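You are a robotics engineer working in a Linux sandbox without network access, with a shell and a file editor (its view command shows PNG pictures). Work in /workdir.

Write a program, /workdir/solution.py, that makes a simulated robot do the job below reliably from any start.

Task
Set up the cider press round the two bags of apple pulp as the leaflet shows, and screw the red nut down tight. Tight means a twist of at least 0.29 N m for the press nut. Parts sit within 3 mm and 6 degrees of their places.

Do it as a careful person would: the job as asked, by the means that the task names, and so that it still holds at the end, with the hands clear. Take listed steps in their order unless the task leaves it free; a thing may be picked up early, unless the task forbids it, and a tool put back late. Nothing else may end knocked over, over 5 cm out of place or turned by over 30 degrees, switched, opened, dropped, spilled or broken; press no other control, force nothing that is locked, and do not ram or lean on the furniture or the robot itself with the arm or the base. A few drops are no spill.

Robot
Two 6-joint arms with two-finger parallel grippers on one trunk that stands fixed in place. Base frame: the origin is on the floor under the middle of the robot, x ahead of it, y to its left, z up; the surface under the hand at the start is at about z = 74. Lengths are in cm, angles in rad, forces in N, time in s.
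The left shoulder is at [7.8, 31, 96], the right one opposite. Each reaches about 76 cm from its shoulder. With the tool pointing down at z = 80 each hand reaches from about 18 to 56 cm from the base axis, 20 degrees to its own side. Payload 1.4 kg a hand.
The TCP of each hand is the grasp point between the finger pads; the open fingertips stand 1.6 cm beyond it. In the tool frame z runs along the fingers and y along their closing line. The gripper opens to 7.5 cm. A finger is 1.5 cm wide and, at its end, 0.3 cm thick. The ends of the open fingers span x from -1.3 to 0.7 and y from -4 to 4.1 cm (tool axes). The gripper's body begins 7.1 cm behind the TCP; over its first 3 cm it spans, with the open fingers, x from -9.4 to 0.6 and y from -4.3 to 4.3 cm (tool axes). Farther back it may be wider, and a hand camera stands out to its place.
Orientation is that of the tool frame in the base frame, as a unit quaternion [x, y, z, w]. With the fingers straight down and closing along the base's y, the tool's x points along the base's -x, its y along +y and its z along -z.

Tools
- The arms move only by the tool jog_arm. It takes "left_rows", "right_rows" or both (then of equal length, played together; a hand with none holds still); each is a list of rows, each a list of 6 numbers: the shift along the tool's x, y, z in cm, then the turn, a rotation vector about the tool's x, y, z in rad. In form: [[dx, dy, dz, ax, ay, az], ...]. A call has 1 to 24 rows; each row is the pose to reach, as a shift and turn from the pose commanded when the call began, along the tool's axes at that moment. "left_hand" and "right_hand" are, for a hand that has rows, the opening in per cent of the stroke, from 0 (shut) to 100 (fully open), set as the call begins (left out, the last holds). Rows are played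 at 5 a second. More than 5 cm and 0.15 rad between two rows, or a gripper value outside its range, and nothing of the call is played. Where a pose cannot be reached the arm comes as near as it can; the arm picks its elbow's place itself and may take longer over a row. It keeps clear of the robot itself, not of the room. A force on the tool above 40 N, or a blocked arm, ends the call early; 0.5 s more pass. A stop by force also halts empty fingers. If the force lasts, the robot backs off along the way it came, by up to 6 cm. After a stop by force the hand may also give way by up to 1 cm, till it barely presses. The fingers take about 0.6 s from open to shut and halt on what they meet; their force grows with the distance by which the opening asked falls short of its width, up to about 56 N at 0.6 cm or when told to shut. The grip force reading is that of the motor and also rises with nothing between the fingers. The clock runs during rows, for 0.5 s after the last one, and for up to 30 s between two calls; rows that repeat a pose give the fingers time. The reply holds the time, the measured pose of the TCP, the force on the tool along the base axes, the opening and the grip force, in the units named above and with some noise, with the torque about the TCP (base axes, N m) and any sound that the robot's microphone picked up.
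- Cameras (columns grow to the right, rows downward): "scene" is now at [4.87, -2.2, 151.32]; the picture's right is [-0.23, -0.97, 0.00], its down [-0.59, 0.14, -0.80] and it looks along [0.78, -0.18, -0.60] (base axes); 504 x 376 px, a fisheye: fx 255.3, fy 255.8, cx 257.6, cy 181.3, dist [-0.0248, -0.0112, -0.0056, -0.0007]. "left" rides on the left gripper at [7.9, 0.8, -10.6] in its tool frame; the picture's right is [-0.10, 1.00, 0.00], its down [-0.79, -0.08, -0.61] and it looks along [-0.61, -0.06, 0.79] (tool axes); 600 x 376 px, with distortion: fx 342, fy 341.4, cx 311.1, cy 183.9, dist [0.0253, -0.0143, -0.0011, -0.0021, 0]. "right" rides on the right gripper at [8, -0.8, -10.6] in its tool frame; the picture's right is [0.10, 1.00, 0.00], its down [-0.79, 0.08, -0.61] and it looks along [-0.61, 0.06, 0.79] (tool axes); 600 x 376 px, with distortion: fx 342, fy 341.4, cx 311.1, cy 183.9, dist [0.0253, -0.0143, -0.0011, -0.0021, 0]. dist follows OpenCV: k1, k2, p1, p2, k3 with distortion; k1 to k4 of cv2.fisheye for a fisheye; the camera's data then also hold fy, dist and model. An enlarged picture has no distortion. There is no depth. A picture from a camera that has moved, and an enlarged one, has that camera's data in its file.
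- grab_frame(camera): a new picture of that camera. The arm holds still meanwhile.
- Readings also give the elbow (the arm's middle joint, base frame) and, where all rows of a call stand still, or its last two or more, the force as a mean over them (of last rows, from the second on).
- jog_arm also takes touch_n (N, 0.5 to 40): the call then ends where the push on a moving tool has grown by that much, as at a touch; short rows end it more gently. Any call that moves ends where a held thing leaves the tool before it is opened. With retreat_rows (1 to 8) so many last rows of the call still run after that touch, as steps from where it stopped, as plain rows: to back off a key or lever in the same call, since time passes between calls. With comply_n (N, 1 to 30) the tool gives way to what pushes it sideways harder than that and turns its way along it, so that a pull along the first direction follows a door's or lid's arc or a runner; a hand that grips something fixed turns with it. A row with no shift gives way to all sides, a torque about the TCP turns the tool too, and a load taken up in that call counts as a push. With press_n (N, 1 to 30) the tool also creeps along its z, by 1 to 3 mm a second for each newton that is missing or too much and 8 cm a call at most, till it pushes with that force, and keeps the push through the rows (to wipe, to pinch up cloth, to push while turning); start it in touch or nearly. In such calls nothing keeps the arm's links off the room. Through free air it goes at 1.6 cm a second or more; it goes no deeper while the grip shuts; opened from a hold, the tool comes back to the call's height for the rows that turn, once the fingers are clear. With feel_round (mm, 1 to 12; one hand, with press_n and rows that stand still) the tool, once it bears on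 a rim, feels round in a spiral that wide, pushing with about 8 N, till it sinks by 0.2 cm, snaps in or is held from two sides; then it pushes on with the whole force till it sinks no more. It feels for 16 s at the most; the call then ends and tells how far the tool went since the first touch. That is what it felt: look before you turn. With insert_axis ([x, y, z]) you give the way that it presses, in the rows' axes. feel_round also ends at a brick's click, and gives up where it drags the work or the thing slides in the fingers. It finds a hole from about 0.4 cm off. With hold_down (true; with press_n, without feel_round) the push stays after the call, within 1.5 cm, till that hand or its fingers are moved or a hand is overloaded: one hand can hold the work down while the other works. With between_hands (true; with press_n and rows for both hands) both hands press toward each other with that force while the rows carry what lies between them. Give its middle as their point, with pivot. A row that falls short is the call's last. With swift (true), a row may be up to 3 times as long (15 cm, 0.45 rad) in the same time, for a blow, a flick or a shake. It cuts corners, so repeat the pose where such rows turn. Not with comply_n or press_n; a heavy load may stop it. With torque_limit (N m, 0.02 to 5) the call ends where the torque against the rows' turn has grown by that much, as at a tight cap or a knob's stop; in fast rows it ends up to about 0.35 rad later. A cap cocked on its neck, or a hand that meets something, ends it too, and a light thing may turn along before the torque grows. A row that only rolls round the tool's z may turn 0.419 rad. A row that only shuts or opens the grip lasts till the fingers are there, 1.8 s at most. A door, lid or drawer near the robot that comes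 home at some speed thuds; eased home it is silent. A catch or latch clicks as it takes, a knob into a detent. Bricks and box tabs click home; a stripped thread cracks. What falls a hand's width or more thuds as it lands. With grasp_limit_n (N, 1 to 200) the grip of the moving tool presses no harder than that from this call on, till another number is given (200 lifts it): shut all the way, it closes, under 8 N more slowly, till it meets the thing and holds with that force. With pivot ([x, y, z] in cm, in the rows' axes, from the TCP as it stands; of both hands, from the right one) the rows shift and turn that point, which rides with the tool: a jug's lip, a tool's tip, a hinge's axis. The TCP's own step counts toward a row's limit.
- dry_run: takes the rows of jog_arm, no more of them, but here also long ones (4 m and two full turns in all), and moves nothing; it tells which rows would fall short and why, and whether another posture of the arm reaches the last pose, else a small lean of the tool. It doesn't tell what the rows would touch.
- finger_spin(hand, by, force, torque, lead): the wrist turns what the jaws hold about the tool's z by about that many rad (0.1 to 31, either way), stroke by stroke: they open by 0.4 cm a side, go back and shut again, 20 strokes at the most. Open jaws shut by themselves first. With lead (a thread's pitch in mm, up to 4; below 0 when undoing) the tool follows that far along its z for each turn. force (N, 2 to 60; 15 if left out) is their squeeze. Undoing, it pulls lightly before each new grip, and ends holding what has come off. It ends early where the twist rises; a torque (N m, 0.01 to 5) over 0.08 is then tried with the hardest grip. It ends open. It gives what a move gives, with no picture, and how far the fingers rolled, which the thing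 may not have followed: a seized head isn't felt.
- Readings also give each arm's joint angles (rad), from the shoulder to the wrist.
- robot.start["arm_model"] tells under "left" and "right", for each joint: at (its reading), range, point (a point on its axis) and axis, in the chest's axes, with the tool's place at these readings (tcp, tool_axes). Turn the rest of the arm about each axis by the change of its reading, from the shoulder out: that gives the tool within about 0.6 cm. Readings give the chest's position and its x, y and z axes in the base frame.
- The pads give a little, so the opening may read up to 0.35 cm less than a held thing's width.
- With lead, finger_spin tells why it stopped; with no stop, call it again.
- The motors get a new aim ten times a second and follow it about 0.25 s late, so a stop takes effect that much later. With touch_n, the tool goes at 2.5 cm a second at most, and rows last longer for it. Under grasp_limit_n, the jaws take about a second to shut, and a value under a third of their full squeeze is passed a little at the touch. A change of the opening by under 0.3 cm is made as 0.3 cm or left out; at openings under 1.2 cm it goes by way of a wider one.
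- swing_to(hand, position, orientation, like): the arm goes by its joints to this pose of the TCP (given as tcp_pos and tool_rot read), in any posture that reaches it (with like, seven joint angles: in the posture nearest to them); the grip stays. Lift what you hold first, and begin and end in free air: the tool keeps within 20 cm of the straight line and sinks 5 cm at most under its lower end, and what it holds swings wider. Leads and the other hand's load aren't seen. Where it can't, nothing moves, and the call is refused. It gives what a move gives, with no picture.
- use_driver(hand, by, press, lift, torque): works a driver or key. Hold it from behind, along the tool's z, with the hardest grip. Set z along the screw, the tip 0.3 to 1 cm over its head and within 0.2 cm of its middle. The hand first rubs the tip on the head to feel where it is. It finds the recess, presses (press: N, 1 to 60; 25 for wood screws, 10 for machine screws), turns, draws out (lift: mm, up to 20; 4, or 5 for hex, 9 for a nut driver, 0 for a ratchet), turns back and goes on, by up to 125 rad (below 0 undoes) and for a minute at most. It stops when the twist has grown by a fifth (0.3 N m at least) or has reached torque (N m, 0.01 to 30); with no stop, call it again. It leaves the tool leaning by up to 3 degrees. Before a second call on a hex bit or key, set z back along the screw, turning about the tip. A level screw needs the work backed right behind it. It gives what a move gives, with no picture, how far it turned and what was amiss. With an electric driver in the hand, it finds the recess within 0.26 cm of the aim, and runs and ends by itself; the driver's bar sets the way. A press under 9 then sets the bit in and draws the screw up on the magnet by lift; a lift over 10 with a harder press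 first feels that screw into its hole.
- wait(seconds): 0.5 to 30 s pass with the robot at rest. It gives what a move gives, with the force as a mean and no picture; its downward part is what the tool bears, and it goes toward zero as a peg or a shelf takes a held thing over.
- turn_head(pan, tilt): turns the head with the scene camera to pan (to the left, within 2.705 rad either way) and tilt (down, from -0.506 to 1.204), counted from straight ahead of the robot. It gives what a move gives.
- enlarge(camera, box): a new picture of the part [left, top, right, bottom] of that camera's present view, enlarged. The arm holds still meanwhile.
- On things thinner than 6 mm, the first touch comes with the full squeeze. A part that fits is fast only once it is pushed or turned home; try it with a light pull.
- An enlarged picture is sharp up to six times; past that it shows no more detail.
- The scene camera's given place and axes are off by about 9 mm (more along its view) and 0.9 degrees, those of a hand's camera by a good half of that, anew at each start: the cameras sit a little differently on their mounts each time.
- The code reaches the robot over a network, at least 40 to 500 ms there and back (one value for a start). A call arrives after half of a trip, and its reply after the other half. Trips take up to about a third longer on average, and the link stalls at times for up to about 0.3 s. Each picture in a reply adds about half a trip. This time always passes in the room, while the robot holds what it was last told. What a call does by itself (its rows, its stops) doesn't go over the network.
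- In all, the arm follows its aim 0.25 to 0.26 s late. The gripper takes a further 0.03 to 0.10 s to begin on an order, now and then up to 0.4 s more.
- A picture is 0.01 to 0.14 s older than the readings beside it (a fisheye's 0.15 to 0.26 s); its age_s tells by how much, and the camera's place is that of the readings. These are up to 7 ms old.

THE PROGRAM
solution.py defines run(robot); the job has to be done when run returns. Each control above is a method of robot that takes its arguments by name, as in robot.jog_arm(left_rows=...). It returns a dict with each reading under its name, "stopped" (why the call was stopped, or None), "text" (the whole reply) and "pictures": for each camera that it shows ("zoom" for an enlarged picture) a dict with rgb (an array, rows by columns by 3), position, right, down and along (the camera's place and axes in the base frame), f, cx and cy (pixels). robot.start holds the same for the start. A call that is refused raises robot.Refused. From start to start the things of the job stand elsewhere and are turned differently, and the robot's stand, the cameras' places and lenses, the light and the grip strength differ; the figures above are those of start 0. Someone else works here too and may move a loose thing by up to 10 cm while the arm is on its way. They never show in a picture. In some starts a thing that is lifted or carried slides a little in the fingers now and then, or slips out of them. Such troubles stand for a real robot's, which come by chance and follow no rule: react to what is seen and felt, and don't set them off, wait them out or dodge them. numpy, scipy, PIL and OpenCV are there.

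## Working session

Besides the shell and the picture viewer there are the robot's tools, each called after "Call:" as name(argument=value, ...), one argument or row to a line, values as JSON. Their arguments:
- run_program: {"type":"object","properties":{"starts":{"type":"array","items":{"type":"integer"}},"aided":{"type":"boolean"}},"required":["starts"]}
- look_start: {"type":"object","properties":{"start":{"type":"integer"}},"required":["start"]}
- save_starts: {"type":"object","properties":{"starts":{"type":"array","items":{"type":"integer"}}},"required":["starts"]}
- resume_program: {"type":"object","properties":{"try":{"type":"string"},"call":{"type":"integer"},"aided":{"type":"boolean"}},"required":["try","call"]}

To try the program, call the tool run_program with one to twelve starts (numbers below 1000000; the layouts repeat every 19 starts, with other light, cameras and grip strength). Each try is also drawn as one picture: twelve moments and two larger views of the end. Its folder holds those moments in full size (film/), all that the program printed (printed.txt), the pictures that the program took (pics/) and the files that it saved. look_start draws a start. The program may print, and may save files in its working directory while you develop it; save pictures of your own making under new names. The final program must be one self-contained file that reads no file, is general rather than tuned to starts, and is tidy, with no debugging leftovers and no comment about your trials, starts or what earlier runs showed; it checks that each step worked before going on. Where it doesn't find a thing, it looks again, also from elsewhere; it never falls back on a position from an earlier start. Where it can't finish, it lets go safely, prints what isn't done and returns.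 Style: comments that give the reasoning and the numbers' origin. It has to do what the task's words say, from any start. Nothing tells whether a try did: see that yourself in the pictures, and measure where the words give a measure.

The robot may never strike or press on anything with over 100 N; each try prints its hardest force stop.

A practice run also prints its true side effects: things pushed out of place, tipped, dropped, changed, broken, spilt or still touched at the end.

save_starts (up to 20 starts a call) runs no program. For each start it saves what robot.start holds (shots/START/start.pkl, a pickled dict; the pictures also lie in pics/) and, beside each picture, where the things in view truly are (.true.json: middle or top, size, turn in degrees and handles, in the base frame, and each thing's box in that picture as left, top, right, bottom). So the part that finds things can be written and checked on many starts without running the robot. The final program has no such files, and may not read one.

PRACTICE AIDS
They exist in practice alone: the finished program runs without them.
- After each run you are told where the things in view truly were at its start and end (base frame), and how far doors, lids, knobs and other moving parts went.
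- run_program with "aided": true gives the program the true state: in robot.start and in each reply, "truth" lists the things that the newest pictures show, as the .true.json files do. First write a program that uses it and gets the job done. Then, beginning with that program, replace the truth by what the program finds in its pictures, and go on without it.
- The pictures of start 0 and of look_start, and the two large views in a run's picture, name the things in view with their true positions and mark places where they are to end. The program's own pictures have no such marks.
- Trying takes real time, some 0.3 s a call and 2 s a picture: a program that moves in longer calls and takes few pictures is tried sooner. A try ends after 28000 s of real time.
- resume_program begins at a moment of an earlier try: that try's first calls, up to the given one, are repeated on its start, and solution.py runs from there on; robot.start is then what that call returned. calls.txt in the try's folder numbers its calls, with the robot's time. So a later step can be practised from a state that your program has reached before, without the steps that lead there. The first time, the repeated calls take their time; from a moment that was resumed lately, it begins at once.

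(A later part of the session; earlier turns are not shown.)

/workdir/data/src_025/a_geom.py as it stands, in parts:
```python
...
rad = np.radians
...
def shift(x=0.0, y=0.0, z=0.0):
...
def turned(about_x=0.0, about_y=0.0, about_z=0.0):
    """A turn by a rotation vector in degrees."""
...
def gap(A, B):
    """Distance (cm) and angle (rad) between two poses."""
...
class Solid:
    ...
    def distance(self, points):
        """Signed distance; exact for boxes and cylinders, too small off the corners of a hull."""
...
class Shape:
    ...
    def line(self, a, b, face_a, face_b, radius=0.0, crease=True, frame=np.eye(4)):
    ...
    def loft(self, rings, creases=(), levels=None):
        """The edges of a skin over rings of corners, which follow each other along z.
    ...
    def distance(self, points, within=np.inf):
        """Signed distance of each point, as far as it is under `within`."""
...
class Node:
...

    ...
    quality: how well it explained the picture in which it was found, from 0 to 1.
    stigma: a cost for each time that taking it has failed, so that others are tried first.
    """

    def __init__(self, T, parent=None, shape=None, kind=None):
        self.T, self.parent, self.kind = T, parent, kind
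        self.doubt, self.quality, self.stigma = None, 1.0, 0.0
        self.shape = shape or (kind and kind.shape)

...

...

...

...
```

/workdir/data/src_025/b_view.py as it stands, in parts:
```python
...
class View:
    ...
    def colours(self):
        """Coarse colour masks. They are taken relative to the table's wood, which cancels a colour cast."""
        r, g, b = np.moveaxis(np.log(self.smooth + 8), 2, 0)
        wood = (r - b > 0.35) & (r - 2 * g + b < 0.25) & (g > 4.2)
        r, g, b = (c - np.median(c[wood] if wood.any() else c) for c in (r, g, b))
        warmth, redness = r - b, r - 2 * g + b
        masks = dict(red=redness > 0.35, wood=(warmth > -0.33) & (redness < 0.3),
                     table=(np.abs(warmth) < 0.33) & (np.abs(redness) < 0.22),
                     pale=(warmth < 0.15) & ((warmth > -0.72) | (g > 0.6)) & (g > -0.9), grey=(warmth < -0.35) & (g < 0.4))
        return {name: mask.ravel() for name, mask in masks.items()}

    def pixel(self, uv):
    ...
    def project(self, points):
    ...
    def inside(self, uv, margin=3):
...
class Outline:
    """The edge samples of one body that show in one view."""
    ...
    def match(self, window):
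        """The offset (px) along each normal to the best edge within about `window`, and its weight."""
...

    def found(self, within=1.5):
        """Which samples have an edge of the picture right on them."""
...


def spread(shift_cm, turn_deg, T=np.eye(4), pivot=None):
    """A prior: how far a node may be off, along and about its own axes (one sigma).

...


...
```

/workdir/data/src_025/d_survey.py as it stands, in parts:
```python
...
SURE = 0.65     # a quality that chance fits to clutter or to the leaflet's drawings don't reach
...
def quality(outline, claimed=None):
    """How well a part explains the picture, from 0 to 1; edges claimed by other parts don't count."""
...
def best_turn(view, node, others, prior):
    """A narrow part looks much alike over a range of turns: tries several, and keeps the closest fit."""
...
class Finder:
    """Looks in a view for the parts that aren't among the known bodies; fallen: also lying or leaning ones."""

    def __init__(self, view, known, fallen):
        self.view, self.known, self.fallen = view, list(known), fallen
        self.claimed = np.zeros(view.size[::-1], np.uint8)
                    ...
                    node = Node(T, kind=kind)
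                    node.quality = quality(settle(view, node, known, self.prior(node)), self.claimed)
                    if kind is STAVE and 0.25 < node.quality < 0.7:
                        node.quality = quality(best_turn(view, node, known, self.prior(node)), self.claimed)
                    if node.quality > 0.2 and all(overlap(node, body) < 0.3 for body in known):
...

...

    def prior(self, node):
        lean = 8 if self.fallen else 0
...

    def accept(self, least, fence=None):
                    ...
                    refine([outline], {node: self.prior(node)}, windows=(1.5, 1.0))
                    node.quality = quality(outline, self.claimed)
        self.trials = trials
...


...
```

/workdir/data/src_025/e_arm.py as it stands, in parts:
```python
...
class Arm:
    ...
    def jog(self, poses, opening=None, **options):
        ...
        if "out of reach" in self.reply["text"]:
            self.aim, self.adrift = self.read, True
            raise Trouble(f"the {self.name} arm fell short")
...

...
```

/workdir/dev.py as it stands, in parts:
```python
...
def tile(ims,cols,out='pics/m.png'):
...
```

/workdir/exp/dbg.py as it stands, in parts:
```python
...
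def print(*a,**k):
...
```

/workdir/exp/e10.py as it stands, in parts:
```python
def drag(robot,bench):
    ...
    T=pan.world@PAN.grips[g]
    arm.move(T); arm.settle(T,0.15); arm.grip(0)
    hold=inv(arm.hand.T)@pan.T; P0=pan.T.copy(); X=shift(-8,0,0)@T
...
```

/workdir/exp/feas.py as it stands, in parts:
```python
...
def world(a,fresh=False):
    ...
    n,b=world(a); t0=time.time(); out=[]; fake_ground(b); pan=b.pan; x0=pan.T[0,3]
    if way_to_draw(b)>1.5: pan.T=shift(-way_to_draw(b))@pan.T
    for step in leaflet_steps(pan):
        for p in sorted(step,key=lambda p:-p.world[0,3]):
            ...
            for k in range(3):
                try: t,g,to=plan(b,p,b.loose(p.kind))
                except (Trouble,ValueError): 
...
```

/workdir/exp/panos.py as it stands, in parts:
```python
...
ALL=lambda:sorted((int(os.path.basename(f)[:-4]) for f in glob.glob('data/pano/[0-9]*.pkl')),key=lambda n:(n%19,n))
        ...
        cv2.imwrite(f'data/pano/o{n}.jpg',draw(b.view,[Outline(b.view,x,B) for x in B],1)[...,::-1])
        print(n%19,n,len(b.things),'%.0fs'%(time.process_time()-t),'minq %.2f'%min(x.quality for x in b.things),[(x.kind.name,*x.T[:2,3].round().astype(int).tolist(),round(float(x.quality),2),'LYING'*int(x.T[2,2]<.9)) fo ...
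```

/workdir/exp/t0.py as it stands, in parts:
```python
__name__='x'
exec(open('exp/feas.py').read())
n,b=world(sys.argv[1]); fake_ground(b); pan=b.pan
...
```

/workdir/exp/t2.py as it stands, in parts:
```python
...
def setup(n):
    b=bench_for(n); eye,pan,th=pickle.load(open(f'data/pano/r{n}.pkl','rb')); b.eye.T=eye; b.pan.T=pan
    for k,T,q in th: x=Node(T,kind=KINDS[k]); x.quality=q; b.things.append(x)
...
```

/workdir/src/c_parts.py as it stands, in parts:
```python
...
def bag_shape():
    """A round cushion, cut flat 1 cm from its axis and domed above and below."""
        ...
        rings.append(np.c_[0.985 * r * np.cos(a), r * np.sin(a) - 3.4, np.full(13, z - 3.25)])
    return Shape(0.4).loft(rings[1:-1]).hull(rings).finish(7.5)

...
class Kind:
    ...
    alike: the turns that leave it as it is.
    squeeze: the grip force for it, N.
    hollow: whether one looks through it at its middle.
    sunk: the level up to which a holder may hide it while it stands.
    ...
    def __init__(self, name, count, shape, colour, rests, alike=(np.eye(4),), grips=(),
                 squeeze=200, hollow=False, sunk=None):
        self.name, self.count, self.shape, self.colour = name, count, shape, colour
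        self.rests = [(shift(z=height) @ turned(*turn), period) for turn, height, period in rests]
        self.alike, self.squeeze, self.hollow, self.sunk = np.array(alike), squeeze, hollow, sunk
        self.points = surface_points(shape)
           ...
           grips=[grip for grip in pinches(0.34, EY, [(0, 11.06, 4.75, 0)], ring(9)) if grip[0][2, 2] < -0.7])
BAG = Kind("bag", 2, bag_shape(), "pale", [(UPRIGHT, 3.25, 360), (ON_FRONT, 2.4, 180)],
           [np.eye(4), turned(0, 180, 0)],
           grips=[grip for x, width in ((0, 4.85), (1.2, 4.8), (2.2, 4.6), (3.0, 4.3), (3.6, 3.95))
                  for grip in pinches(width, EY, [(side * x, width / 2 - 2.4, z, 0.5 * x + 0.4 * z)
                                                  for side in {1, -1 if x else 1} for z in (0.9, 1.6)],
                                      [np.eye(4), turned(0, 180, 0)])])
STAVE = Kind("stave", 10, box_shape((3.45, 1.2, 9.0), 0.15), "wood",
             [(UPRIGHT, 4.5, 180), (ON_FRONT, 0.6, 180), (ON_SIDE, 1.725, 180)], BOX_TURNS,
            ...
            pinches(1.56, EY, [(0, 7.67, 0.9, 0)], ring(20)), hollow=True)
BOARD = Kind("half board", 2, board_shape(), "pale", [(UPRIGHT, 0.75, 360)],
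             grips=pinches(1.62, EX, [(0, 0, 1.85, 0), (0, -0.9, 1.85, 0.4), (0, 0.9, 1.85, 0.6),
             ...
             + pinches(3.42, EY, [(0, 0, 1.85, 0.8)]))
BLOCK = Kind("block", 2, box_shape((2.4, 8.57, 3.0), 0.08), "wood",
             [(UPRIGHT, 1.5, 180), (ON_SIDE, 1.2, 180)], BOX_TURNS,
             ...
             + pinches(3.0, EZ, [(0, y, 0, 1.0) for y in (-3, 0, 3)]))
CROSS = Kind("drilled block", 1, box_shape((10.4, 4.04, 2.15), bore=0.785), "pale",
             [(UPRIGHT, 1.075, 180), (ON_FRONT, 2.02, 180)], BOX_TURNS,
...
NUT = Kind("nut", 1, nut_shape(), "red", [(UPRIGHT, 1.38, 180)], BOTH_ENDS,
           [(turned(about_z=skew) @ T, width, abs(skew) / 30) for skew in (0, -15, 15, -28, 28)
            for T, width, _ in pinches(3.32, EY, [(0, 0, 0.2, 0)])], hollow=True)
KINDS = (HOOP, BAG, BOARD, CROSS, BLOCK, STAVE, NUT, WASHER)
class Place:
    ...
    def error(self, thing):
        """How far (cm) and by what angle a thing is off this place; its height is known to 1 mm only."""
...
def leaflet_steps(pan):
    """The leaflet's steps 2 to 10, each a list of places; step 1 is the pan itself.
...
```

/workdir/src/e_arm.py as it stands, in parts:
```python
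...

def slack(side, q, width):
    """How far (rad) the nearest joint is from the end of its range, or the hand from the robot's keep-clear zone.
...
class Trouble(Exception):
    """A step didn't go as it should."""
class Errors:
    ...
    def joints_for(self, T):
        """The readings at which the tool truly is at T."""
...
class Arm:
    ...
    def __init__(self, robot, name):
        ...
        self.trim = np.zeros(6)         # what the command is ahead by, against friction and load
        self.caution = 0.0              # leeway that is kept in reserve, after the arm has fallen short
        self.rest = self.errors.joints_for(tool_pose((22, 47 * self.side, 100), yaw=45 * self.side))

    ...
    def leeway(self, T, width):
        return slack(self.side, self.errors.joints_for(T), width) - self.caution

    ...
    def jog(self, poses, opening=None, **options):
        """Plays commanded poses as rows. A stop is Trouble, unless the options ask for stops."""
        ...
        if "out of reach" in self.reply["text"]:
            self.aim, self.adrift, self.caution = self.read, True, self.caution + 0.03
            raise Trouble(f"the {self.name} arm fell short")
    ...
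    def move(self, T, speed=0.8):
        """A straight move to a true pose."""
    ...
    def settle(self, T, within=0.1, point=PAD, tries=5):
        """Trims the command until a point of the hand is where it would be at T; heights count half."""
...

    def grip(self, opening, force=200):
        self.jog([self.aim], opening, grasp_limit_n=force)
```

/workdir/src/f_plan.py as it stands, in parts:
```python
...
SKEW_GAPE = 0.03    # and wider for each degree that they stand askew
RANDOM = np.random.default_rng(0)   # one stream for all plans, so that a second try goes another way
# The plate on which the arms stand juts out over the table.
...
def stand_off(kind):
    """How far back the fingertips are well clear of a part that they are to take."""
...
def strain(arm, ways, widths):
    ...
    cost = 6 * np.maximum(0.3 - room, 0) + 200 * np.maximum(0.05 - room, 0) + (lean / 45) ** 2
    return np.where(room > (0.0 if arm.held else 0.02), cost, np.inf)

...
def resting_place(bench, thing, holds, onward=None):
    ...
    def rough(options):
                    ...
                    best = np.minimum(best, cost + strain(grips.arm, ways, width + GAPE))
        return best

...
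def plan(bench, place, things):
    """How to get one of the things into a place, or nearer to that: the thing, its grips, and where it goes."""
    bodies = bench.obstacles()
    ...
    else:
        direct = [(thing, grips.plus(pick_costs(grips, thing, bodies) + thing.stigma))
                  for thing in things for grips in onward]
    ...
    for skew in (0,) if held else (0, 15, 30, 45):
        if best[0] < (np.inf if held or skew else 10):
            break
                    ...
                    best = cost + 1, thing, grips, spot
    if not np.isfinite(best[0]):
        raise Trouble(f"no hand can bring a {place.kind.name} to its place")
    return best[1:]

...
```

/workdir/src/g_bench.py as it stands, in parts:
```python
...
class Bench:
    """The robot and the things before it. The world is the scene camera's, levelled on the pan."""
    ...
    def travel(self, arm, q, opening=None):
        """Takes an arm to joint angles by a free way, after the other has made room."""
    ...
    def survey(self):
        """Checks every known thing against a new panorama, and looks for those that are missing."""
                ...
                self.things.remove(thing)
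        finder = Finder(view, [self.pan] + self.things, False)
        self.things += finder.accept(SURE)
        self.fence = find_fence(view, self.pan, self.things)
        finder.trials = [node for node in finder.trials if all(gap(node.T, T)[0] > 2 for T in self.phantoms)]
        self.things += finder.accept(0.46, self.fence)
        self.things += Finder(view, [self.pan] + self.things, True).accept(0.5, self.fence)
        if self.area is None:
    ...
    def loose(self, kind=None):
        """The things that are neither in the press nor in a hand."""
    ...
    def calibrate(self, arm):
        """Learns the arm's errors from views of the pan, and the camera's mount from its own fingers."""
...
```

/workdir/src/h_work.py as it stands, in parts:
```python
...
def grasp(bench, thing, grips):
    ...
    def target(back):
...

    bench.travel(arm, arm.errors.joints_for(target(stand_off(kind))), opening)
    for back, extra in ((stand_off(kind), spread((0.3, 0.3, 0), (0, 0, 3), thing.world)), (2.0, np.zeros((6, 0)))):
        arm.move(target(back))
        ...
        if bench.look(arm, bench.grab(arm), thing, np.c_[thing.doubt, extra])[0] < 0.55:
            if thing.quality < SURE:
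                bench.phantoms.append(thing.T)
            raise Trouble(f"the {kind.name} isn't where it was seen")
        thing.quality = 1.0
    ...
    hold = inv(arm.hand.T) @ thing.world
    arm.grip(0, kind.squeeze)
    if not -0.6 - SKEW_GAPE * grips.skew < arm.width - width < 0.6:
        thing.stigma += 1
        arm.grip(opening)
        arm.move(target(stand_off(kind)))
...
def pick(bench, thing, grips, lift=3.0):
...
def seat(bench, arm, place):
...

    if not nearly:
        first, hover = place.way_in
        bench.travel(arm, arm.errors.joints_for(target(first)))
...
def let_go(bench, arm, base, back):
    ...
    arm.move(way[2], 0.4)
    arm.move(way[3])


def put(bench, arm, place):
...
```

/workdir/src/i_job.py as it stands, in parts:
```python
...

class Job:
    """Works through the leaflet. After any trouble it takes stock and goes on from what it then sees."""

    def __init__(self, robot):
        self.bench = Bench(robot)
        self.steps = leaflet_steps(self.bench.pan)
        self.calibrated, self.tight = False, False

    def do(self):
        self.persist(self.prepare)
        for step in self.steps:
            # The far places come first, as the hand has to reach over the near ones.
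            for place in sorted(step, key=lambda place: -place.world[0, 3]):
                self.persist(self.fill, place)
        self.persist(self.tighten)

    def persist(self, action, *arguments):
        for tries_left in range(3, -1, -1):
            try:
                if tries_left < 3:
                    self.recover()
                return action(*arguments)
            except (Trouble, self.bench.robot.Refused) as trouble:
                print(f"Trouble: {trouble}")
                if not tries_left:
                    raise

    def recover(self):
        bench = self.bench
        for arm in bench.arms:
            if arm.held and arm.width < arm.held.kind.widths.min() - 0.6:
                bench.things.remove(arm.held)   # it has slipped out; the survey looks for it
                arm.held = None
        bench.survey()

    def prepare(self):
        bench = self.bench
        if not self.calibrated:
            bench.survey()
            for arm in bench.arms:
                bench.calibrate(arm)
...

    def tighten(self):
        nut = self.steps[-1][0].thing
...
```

View /workdir/pics/m.png

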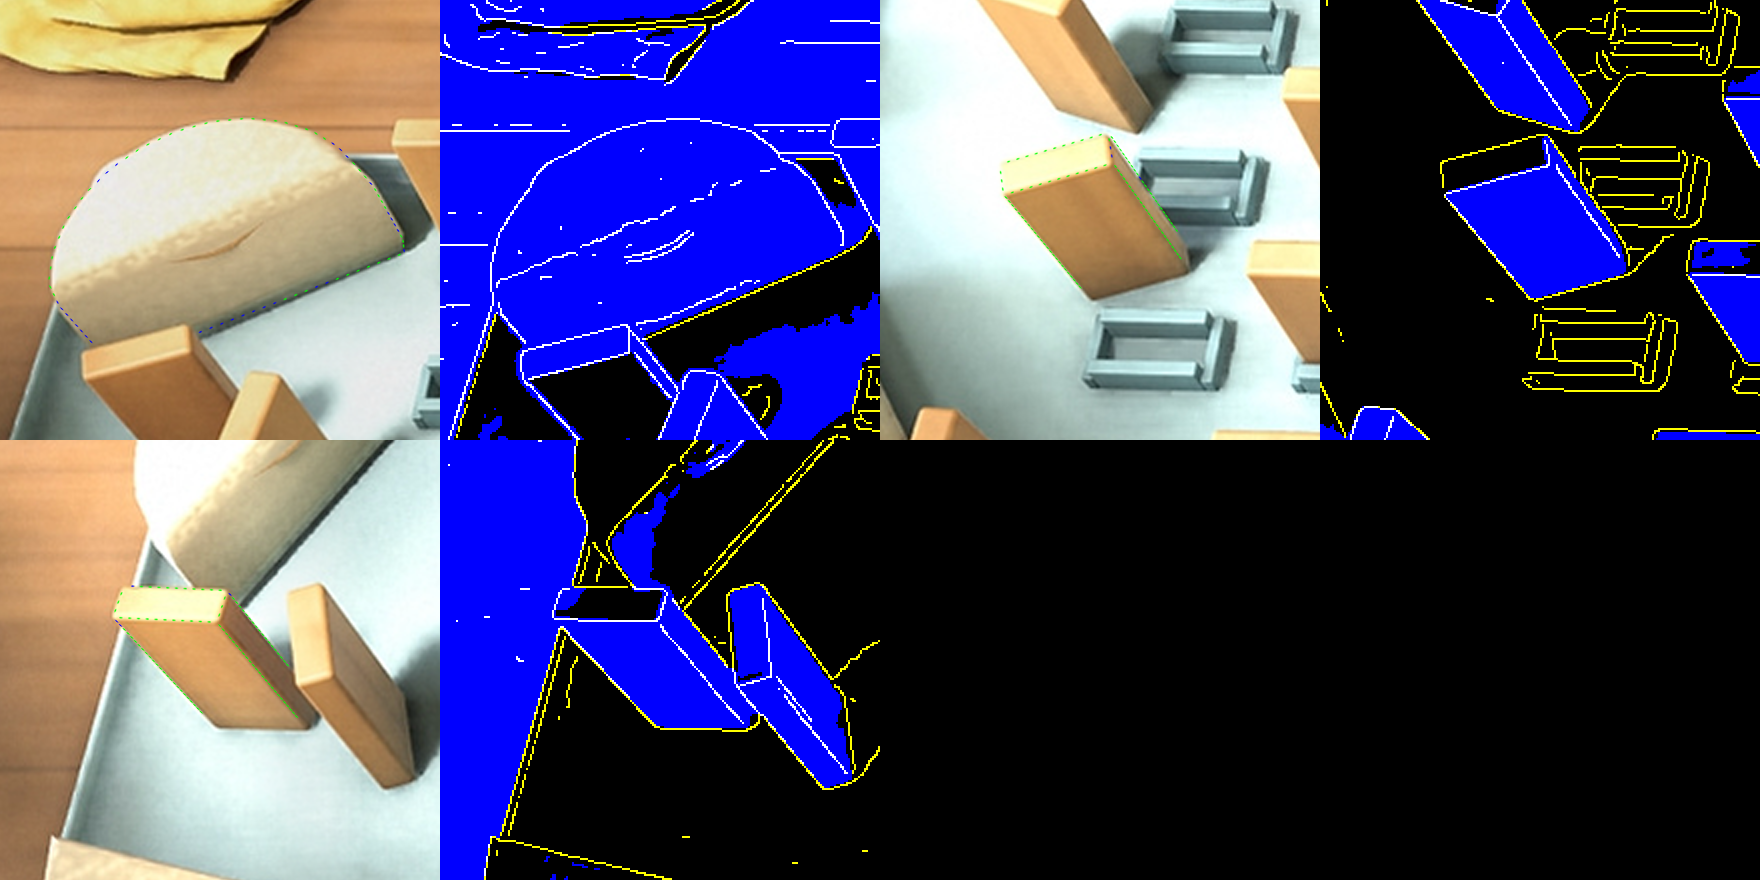

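```bash
cd /workdir && export OMP_NUM_THREADS=1 OPENBLAS_NUM_THREADS=1 && python3 exp/panos.py 0 0 && ls data/pano/r*.pkl | wc -l && cat > exp/t3.py <<'E'
import sys; sys.argv=['x']
exec(open('exp/t2.py').read())
D={}
for n in ALL():
    if not os.path.exists(f'data/pano/r{n}.pkl'): continue
    b=setup(n); v=b.view
    r,g,bl=np.moveaxis(np.log(v.smooth+8),2,0); wood=(r-bl>.35)&(r-2*g+bl<.25)&(g>4.2); med=[np.median(c[wood]) for c in (r,g,bl)]
    r,g,bl=r-med[0],g-med[1],bl-med[2]; F=np.dstack([r-bl,r-2*g+bl,g,v.smooth[...,0]]).reshape(-1,4)
    B=[b.pan]+[x for x in b.things if x.T[2,2]>.9 and x.T[0,3]<63]
    for x in B[1:]:
        o=Outline(v,x,B); D.setdefault(x.kind.name,[]).append(np.c_[F[v.pixel(o.uv-4.8*o.normals)],np.full(len(o.uv),n)])
    P=b.pan.T[:3,3]; pts=np.c_[np.random.uniform(P[0]+14,P[0]+45,300),np.random.uniform(P[1]+8,P[1]+25,300),np.full(300,74)]; uv=v.project(pts); uv=uv[v.inside(uv)]
    D.setdefault('table',[]).append(np.c_[F[v.pixel(uv)],np.full(len(uv),n)])
    print(n,np.exp(med).round()-8,end='; ')
D={k:np.vstack(v) for k,v in D.items()}; pickle.dump(D,open('data/colours.pkl','wb'))
names=['table','bag','stave','half board','drilled block','block']; ims=[]
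for k in names:
    im=np.full((400,500,3),255,np.uint8)
    for w in np.arange(-1,.9,.2): cv2.line(im,(int(250+w*250),0),(int(250+w*250),400),(200,200,200) if abs(w)>.01 else (0,0,0))
    for g in np.arange(-1.5,1.1,.5): cv2.line(im,(0,int(160-g*140)),(500,int(160-g*140)),(200,200,200) if g else (0,0,0))
    for w,_,g,R,n in D[k][np.random.permutation(len(D[k]))[:6000]]: cv2.circle(im,(int(250+w*250),int(160-g*140)),1,(255,0,0) if R>250 else (0,0,255),-1)
    cv2.putText(im,k,(5,20),0,.7,(0,0,0)); ims.append(im)
tile(ims,3)
E
python3 exp/t3.py
```

```text
[19, 1, 40, 22, 23, 42, 6, 44, 26, 27, 46, 28, 47, 29, 49, 12, 31, 32, 33, 34, 35, 54, 17, 36, 55, 37]
25
19 [177. 123.  79.]; 1 [162. 125.  87.]; 40 [147. 109.  75.]; 22 [142. 107.  76.]; 23 [192. 143.  97.]; 42 [195. 144. 101.]; 6 [143. 106.  71.]; 44 [179. 136.  96.]; 26 [140. 106.  72.]; 27 [194. 146.  98.]; 46 [170. 124.  80.]; 28 [138. 101.  67.]; 47 [180. 133.  93.]; 29 [143. 106.  71.]; 49 [186. 143.  97.]; 12 [166. 126.  81.]; 31 [151. 114.  75.]; 32 [149. 109.  69.]; 33 [168. 122.  80.]; 34 [175. 135.  91.]; 35 [170. 124.  82.]; 54 [161. 116.  74.]; 17 [147. 111.  73.]; 36 [154. 111.  71.]; 55 [164. 121.  83.]; 
```

View /workdir/pics/m.png

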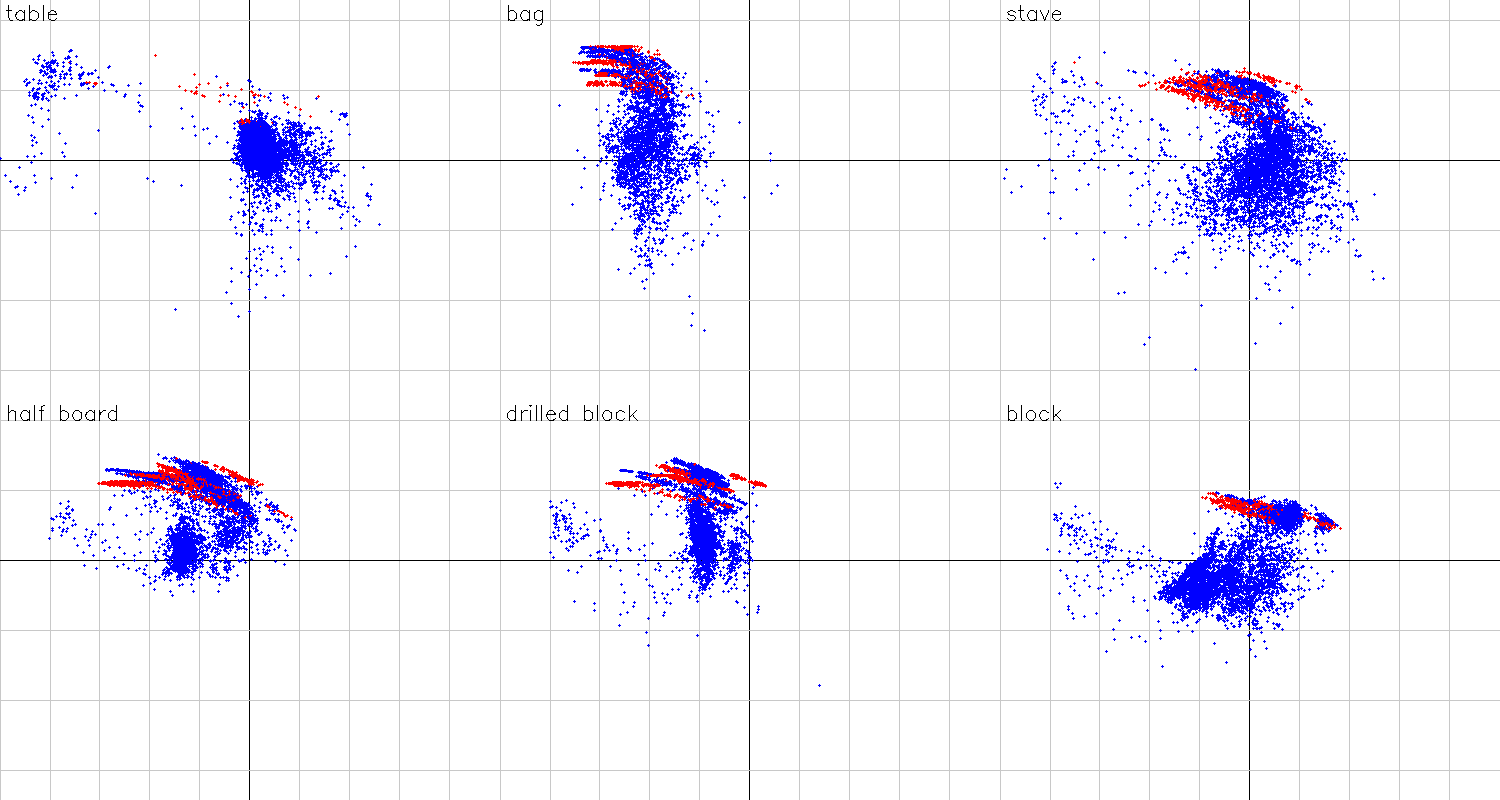

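```bash
cd /workdir && export OMP_NUM_THREADS=1 OPENBLAS_NUM_THREADS=1 && python3 - <<'E'
import sys; sys.path.insert(0,'exp'); from ed import *
cut('b','        masks = dict(red=','        return {name','''        wood, light = (warmth > -0.33) & (redness < 0.3), (warmth > -0.72) | (g > 0.6)
        masks = dict(red=redness > 0.35, wood=wood, table=(np.abs(warmth) < 0.33) & (np.abs(redness) < 0.22),
                     oak=wood | ((warmth > -0.56) & (g > 0.35)),      # its tops are often overexposed
                     pale=light & (warmth < 0.15) & (g > -0.9), cloth=light & (warmth < -0.15) & (g > -1.2),
                     grey=(warmth < -0.35) & (g < 0.4))
''')
sub('b','''        wood = (r - b > 0.35) & (r - 2 * g + b < 0.25) & (g > 4.2)
        r, g, b = (c - np.median(c[wood] if wood.any() else c) for c in (r, g, b))''','''        brown = (r - b > 0.35) & (r - 2 * g + b < 0.25) & (g > 4.2)
        r, g, b = (c - np.median(c[brown] if brown.any() else c) for c in (r, g, b))''')
sub('c','bag_shape(), "pale"','bag_shape(), "cloth"')
sub('c','0.15), "wood"','0.15), "oak"')
sub('c','0.08), "wood"','0.08), "oak"')
sub('c','''    squeeze: the grip force for it, N.
''','''    uneven: by how much (cm) its true outline may stray from the shape's.
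''')
sub('c','squeeze=200, hollow=False','uneven=0.0, hollow=False')
sub('c','self.alike, self.squeeze, self.hollow, self.sunk = np.array(alike), squeeze, hollow, sunk','self.alike, self.uneven, self.hollow, self.sunk = np.array(alike), uneven, hollow, sunk')
sub('c','''           [np.eye(4), turned(0, 180, 0)],
           grips=''','''           [np.eye(4), turned(0, 180, 0)], uneven=0.1,
           grips=''')
sub('h','arm.grip(0, kind.squeeze)','arm.grip(0)')
sub('e','''    def grip(self, opening, force=200):
        self.jog([self.aim], opening, grasp_limit_n=force)''','''    def grip(self, opening):
        self.jog([self.aim], opening)''')
cut('b','    def found(self, within=1.5):','def spread','''    def found(self):
        """Which samples have an edge of the picture right on them."""
        if not len(self.index):
            return np.zeros(0, bool)
        scale = np.linalg.norm(self.slope, axis=-1).mean()
        within = 1.5 + min(1.5, scale * self.body.kind.uneven) if self.body.kind else 1.5
        offset, weight = self.match(within)
        return (weight > 0) & (np.abs(offset) < within)


''')
sub('exp/panos.py',"        print(n%19,n,len(b.things),","""        for kd in KINDS: kd.count+=1
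        G=[]
        for fallen in (False,True):
            F=Finder(b.view,B,fallen); G+=[(round(float(x.quality),2),x.kind.name[:3],*x.T[:2,3].round().astype(int).tolist(),'L'*fallen+'F'*int(b.fence.shape.distance(x.T[None,:3,3])[0]<=0)) for x in sorted(F.trials,key=lambda x:-x.quality)[:3] if x.quality>.42]
        for kd in KINDS: kd.count-=1
        print(n%19,n,len(b.things),'GHOSTS',G,""")
E
grep -n "found(" src/*.py | head -20; (python3 exp/panos.py 0 2 > /tmp/p0.txt 2>&1 & python3 exp/panos.py 1 2 > /tmp/p1.txt 2>&1; wait); cat /tmp/p0.txt /tmp/p1.txt | sort -n | tr -d "'"
```

```text
src/b_view.py:198:    def found(self):
src/b_view.py:292:    found = np.concatenate([o.found() for o in outlines] + [np.zeros(0, bool)])
src/d_survey.py:102:    weights = outline.found() * plain(view, outline.uv, normals, 2.2, colour, crowded(outline, 2.2))
src/d_survey.py:113:    for uv, normal in zip(*(a[outline.found()] for a in (outline.uv, outline.normals))):
src/d_survey.py:210:        counts.append((outline.found() & (np.abs(PAN.shape.edges[outline.index, 1]) > 11.4)).sum())
Still running in the background as job /tmp/bash_jobs.1000/010dbe23528f (pid 6336).
```

```bash
cd /workdir && for d in runs/025* runs/024* runs/026*; do echo $d; grep -h "Trouble\|Not fin\|End" $d/log.txt 2>/dev/null | cut -c1-150; done; ls runs/025_start42 | grep -v "^L\|^state"; cat /tmp/p0.txt /tmp/p1.txt | sort -n | tr -d "'"
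```

```text
runs/025_start40
Trouble: the half board doesn't go down into its place
Trouble: the half board doesn't go down into its place
Trouble: no hand can bring a half board to its place
Trouble: no hand can bring a half board to its place
Trouble: no hand can bring a half board to its place
Not finished: no hand can bring a half board to its place
End calls 972 real 2002 cpu 159
runs/025_start42
Trouble: no hand can bring a stave to its place
End calls 1505 real 3076 cpu 221
runs/025_start44
End calls 1675 real 3918 cpu 264
runs/025_start46
End calls 1464 real 3560 cpu 253
runs/025_start47
Trouble: the half board isn't where it was seen
End calls 1536 real 3527 cpu 225
runs/025_start49
Trouble: no hand can bring a stave to its place
Trouble: no hand can bring a stave to its place
Trouble: no hand can bring a stave to its place
Trouble: no hand can bring a stave to its place
Not finished: no hand can bring a stave to its place
End calls 827 real 1445 cpu 184
runs/025_start54
End calls 1485 real 3442 cpu 234
runs/025_start55
End calls 1506 real 3581 cpu 205
runs/024_start12
Trouble: the half board isn't where it was seen
Trouble: no hand can bring a block to its place
Trouble: no hand can bring a block to its place
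Trouble: no hand can bring a block to its place
Trouble: no hand can bring a block to its place
Trouble: no hand can bring a block to its place
Trouble: no hand can bring a block to its place
Trouble: no hand can bring a block to its place
Trouble: no hand can bring a block to its place
Not finished: no hand can bring a block to its place
End calls 976 real 1808 cpu 172
runs/024_start17
Trouble: the stave isn't where it was seen
Trouble: the stave doesn't go down into its place
Trouble: the stave doesn't go down into its place
Trouble: the stave doesn't go down into its place
Trouble: the stave doesn't go down into its place
Trouble: the stave doesn't go down into its place
Trouble: the stave doesn't go down into its place
Trouble: the stave isn't in the fingers as it was
Trouble: no hand can bring a block to its place
Trouble: no hand can bring a block to its place
Trouble: no hand can bring a block to its place
Trouble: no hand can bring a block to its place
Trouble: no hand can bring a block to its place
Trouble: no hand can bring a block to its place
Trouble: no hand can bring a block to its place
Trouble: no hand can bring a block to its place
Not finished: no hand can bring a block to its place
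End calls 1378 real 2697 cpu 215
runs/024_start6
Trouble: the left arm was stopped: stopped in row 11 (left hand): the held thing left the tool; the commanded pose is now the measured one
Trouble: the bag doesn't go down into its place
Trouble: the bag doesn't go down into its place
Trouble: the bag doesn't go down into its place
Trouble: the bag isn't in the fingers as it was
Trouble: the bag isn't in the fingers as it was
Trouble: the bag isn't in the fingers as it was
Trouble: the bag isn't in the fingers as it was
Not finished: the bag isn't in the fingers as it was
End calls 451 real 1101 cpu 158
runs/026_start18
calls.txt
film
film.png
log.txt
pics
printed.txt
solution.py
0 19 20 GHOSTS [(0.62, sta, 23, -48, ), (0.49, bag, 79, -29, F), (0.49, bag, 80, -20, F), (0.74, bag, 82, -22, LF), (0.71, bag, 81, -28, LF), (0.7, bag, 86, -23, L)] 115s minq 0.73 []
1 1 20 GHOSTS [(0.55, blo, 77, -3, F), (0.55, bag, 77, -11, F), (0.49, blo, 74, 0, ), (0.8, bag, 78, -13, LF), (0.77, bag, 80, -13, LF), (0.65, bag, 77, -34, LF)] 116s minq 0.49 [(stave, 50, 32, 0.49, )]
2 40 20 GHOSTS [(0.48, bag, 74, -55, F), (0.65, bag, 76, -33, LF), (0.59, sta, 77, -22, LF), (0.58, bag, 62, -60, LF)] 110s minq 0.56 [(hoop, 45, -48, 0.56, )]
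3 22 20 GHOSTS [(0.62, blo, 77, 4, ), (0.51, blo, 83, 4, ), (0.5, bag, 79, -7, F), (0.7, bag, 80, -15, LF), (0.68, bag, 82, -9, LF), (0.63, blo, 83, 4, L)] 104s minq 0.69 []
4 23 20 GHOSTS [(0.61, bag, 67, -14, ), (0.48, bag, 68, -15, F), (0.46, bag, 78, -17, F), (0.74, bag, 83, -15, LF), (0.69, bag, 81, -33, LF), (0.68, bag, 78, -44, LF)] 109s minq 0.62 [(stave, 42, 19, 0.62, )]
4 42 20 GHOSTS [(0.59, bag, 67, -15, F), (0.48, bag, 67, -15, F), (0.47, bag, 65, -25, F), (0.63, bag, 68, -29, LF), (0.62, bag, 68, -18, LF), (0.57, sta, 64, -13, LF)] 106s minq 0.64 [(stave, 42, 19, 0.64, )]
6 44 20 GHOSTS [(0.61, blo, 80, 8, ), (0.53, blo, 74, 8, ), (0.52, sta, 60, -1, ), (0.72, bag, 83, -42, LF), (0.69, bag, 71, -36, LF), (0.67, sta, 77, 6, L)] 102s minq 0.67 []
6 6 20 GHOSTS [(0.57, dri, 72, -22, F), (0.48, bag, 72, -13, F), (0.48, bag, 73, -4, F), (0.73, bag, 71, -27, LF), (0.68, bag, 86, -8, LF), (0.67, bag, 75, -2, LF)] 108s minq 0.71 []
7 26 20 GHOSTS [(0.52, bag, 21, 37, ), (0.47, bag, 71, -56, F), (0.46, blo, 73, 7, ), (0.67, bag, 75, -30, LF), (0.65, bag, 75, 49, L), (0.63, bag, 86, -33, LF)] 105s minq 0.58 [(stave, 47, 9, 0.58, )]
8 27 20 GHOSTS [(0.48, bag, 69, -39, F), (0.47, bag, 73, -14, F), (0.43, bag, 62, -12, F), (0.68, bag, 41, 62, L), (0.56, bag, 64, -13, LF), (0.55, bag, 76, -14, LF)] 108s minq 0.67 []
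```

```bash
cd /workdir && python3 - <<'E'
import sys; sys.path.insert(0,'exp'); from ed import *
# shunned poses instead of stigma and caution
sub('a','''    stigma: a cost for each time that taking it has failed, so that others are tried first.
''','')
sub('a','self.doubt, self.quality, self.stigma = None, 1.0, 0.0','self.doubt, self.quality = None, 1.0')
sub('e','''        self.caution = 0.0              # leeway that is kept in reserve, after the arm has fallen short
''','''        self.intent = None              # the pose at which it is about to take or to leave a part
        self.shunned = []               # such poses at which something went wrong
''')
sub('e','self.aim, self.adrift, self.caution = self.read, True, self.caution + 0.03','self.aim, self.adrift = self.read, True')
sub('e',', width) - self.caution',', width)')
sub('f','''    return np.where(room > (0.0 if arm.held else 0.02), cost, np.inf)''','''    for T in arm.shunned:
        distance, angle = gap(T, ways[:, 0])
        cost += 4 * np.exp(-(distance / 3) ** 2 - (angle / 0.4) ** 2)
    return np.where(room > (0.0 if arm.held else 0.02), cost, np.inf)''')
sub('f',' + thing.stigma','',0)
sub('f','''    """How to get one of the things into a place, or nearer to that: the thing, its grips, and where it goes."""''',
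'''    """How to get one of the things into a place, or nearer to that: the cost, the thing, its grips, and where it goes."""''')
sub('f','if best[0] < (np.inf if held or skew else 10):','if best[0] < (np.inf if skew else AWKWARD):')
sub('f','''    if not np.isfinite(best[0]):
        raise Trouble(f"no hand can bring a {place.kind.name} to its place")
    return best[1:]''','''    return best''')
sub('f','''RANDOM = np''','''AWKWARD = 10    # the cost from which a plan leaves hardly any room for errors
RANDOM = np''')
sub('h','''        thing.stigma += 1
''','')
sub('h','''    bench.travel(arm, arm.errors.joints_for(target(stand_off(kind))), opening)
''','''    arm.intent = target(0)
    bench.travel(arm, arm.errors.joints_for(target(stand_off(kind))), opening)
''')
sub('h','''            if thing.quality < SURE:
                bench.phantoms.append(thing.T)
''','''            bench.phantoms.append(thing.world)
            thing.quality = 0.0
''')
sub('h','''    if not nearly:
        first, hover''','''    arm.intent = target()
    if not nearly:
        first, hover''')
sub('h','''    arm.move(way[3])
''','''    arm.move(way[3])
    arm.intent = None
''')
sub('g','''        finder = Finder(view, [self.pan] + self.things, False)
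''','''        finder = Finder(view, [self.pan] + self.things, self.phantoms)
''')
sub('g','''        finder.trials = [node for node in finder.trials if all(gap(node.T, T)[0] > 2 for T in self.phantoms)]
''','')
sub('g','Finder(view, [self.pan] + self.things, True)','Finder(view, [self.pan] + self.things, self.phantoms, True)')
sub('d','''    """Looks in a view for the parts that aren't among the known bodies; fallen: also lying or leaning ones."""

    def __init__(self, view, known, fallen):
        self.view, self.known, self.fallen = view, list(known), fallen''','''    """Looks in a view for the parts that aren't among the known bodies.

    phantoms: poses at which a hand has looked for a part in vain. fallen: whether lying or leaning parts count too.
    """

    def __init__(self, view, known, phantoms, fallen=False):
        self.view, self.known, self.phantoms, self.fallen = view, list(known), phantoms, fallen''')
sub('d','node.quality = quality(settle(view, node, known, self.prior(node)), self.claimed)','self.judge(settle(view, node, known, self.prior(node)))')
sub('d','node.quality = quality(best_turn(view, node, known, self.prior(node)), self.claimed)','self.judge(best_turn(view, node, known, self.prior(node)))')
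sub('d','node.quality = quality(outline, self.claimed)','self.judge(outline)')
sub('d','''    def prior(self, node):''','''    def judge(self, outline):
        node = outline.body
        node.quality = quality(outline, self.claimed) * 0.85 ** sum(gap(node.T, T)[0] < 1.5 for T in self.phantoms)

    def prior(self, node):''')
cut('i','class Job:','    def tighten','''class Job:
    """Works through the leaflet. After any trouble it takes stock and goes on from what it then sees."""

    def __init__(self, robot):
        self.bench = Bench(robot)
        self.steps = leaflet_steps(self.bench.pan)
        self.calibrated, self.tight, self.draws = False, False, 0

    def do(self):
        self.persist(self.prepare)
        for step in self.steps:
            # The far places come first, as the hand has to reach over the near ones.
            for place in sorted(step, key=lambda place: -place.world[0, 3]):
                self.persist(self.fill, place)
        self.persist(self.tighten)

    def persist(self, action, *arguments):
        for tries_left in range(TRIES - 1, -1, -1):
            try:
                if tries_left < TRIES - 1:
                    self.recover()
                return action(*arguments)
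            except (Trouble, self.bench.robot.Refused) as trouble:
                print(f"Trouble: {trouble}")
                if not tries_left:
                    raise

    def recover(self):
        bench = self.bench
        for arm in bench.arms:
            if arm.intent is not None:
                arm.shunned.append(arm.intent)
            arm.intent = None
            if arm.held and arm.width < arm.held.kind.widths.min() - 0.6:
                bench.things.remove(arm.held)   # it has slipped out; the survey looks for it
                arm.held = None
        bench.survey()

    def prepare(self):
        bench = self.bench
        if not self.calibrated:
            bench.survey()
            for arm in bench.arms:
                bench.calibrate(arm)
            self.calibrated = True

    def fill(self, place):
        """Gets a part into a place, by way of a resting place if need be, and puts it right if it sits off."""
        bench = self.bench
        for _ in range(10):
            if place.thing:
                distance, angle = place.error(place.thing)
                print("  placed", place.kind.name, "%.2f cm %.1f deg" % (distance, np.degrees(angle)))
                if (distance < place.leeway and angle < rad(4.5)) or place.kind is NUT:
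                    return
                place.leeway += 0.04
            held = [arm.held for arm in bench.arms if arm.held]
            things = held or [place.thing] * bool(place.thing) or bench.loose(place.kind)
            if not things:
                raise Trouble(f"a {place.kind.name} is missing")
            cost, thing, grips, goal = plan(bench, place, things)
            # A far pan leaves room before it to pass the bags from hand to hand; all else needs it near.
            if not held and self.draws < 3 and way_to_draw(bench) > 1.5 and (place.kind is not BAG or cost > AWKWARD):
                self.draws += 1
                draw_pan_near(bench)
                continue
            if not np.isfinite(cost):
                raise Trouble(f"no hand can bring a {place.kind.name} to its place")
            print("plan", place.kind.name, grips.arm.name, "%.1f %.1f" % (cost, grips.cost), grips.skew, thing.world[:3, 3], "->", goal.world[:3, 3], goal is place)
            if thing.quality < SURE and bench.changed:
                bench.survey()      # with fewer things in the way, a doubtful one shows better
                continue
            if not held:
                nearly = goal is place and not place.led and place.error(thing)[0] < NEARLY - 0.3
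                pick(bench, thing, grips, place.drop if nearly else 3.0)
                place.thing = None
                if grips.skew:
                    check_hold(bench, grips.arm, askew=True)
                    continue
            put(bench, grips.arm, goal)
        raise Trouble(f"the {place.kind.name} doesn't get into its place")

''')
sub('i','class Job:','''TRIES = 5       # for each part


class Job:''')
sub('exp/feas.py','try: t,g,to=plan(b,p,b.loose(p.kind))','''try:
                    c,t,g,to=plan(b,p,b.loose(p.kind))
                    if way_to_draw(b)>1.5 and (p.kind is not BAG or c>AWKWARD): pan.T=shift(-way_to_draw(b))@pan.T; out.append('DRAW'); c,t,g,to=plan(b,p,b.loose(p.kind))
                    if not np.isfinite(c): raise Trouble''')
sub('exp/feas.py','''    if way_to_draw(b)>1.5: pan.T=shift(-way_to_draw(b))@pan.T
''','')
sub('exp/panos.py','Finder(b.view,B,fallen)','Finder(b.view,B,[],fallen)')
E
cat /tmp/p0.txt /tmp/p1.txt | sort -n | tr -d "'" | tail -n +11
```

```text
(no output)
```

```bash
cd /workdir && export OMP_NUM_THREADS=1 OPENBLAS_NUM_THREADS=1 && kill -- -$(cat /tmp/bash_jobs.1000/010dbe23528f/pid); python3 - <<'E'
import sys; sys.path.insert(0,'exp'); from ed import *
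sub('c','loft(rings[1:-1])','loft(rings)')
sub('exp/panos.py',"F=Finder(b.view,B,[],fallen); G+=","F=Finder(b.view,B,[],fallen); pickle.dump([(KINDS.index(x.kind),x.T,x.quality) for x in F.trials],open(f'data/pano/g{n}_{fallen:d}.pkl','wb')); G+=")
E
(python3 exp/panos.py 0 2 19 1 22 23 44 26 33 34 > /tmp/p0.txt 2>&1 & python3 exp/panos.py 1 2 19 1 22 23 44 26 33 34 > /tmp/p1.txt 2>&1; wait); cat /tmp/p0.txt /tmp/p1.txt | sort -n | tr -d "'"
```

```text
0 19 20 GHOSTS [(0.62, sta, 23, -48, ), (0.49, bag, 79, -29, F), (0.49, bag, 80, -20, F), (0.65, sta, 77, -17, L), (0.56, sta, 33, 12, L), (0.56, dri, 80, -38, LF)] 132s minq 0.73 []
1 1 20 GHOSTS [(0.55, blo, 77, -3, F), (0.55, bag, 77, -11, F), (0.49, blo, 74, 0, ), (0.7, bag, 35, 64, L), (0.64, blo, 80, 0, L), (0.62, sta, 78, -3, LF)] 129s minq 0.49 [(stave, 50, 32, 0.49, )]
3 22 20 GHOSTS [(0.62, blo, 77, 4, ), (0.51, blo, 83, 4, ), (0.5, bag, 79, -7, F), (0.64, bag, 48, 63, L), (0.63, blo, 83, 4, L), (0.62, blo, 83, 4, L)] 124s minq 0.69 []
4 23 20 GHOSTS [(0.61, bag, 67, -14, ), (0.48, bag, 68, -15, F), (0.46, bag, 78, -17, F), (0.62, bag, 82, -15, LF), (0.61, bag, 67, -14, L), (0.6, bag, 82, -14, LF)] 126s minq 0.62 [(stave, 42, 19, 0.62, )]
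6 44 20 GHOSTS [(0.61, blo, 80, 8, ), (0.53, blo, 74, 8, ), (0.52, sta, 60, -1, ), (0.67, sta, 77, 6, L), (0.66, sta, 60, -1, L), (0.65, sta, 83, 6, L)] 125s minq 0.67 []
7 26 20 GHOSTS [(0.52, bag, 21, 37, ), (0.47, bag, 71, -56, F), (0.46, blo, 73, 7, ), (0.65, bag, 75, 49, L), (0.6, blo, 71, 1, L), (0.6, bag, 58, 49, L)] 130s minq 0.58 [(stave, 47, 9, 0.58, )]
14 33 20 GHOSTS [(0.49, bag, 63, -11, F), (0.48, bag, 62, -12, F), (0.47, dri, 63, 1, ), (0.64, bag, 41, 63, L), (0.62, blo, 63, -29, LF), (0.59, bag, 49, 63, L)] 135s minq 0.55 [(bag, 49, 38, 0.55, )]
15 34 20 GHOSTS [(0.55, bag, 26, 52, ), (0.51, bag, 22, 52, ), (0.49, bag, 29, 52, ), (0.67, blo, 63, 2, L), (0.64, bag, 22, 52, L), (0.59, bag, 79, -21, LF)] 153s minq 0.68 [(stave, 33, 35, 0.68, LYING)]
```

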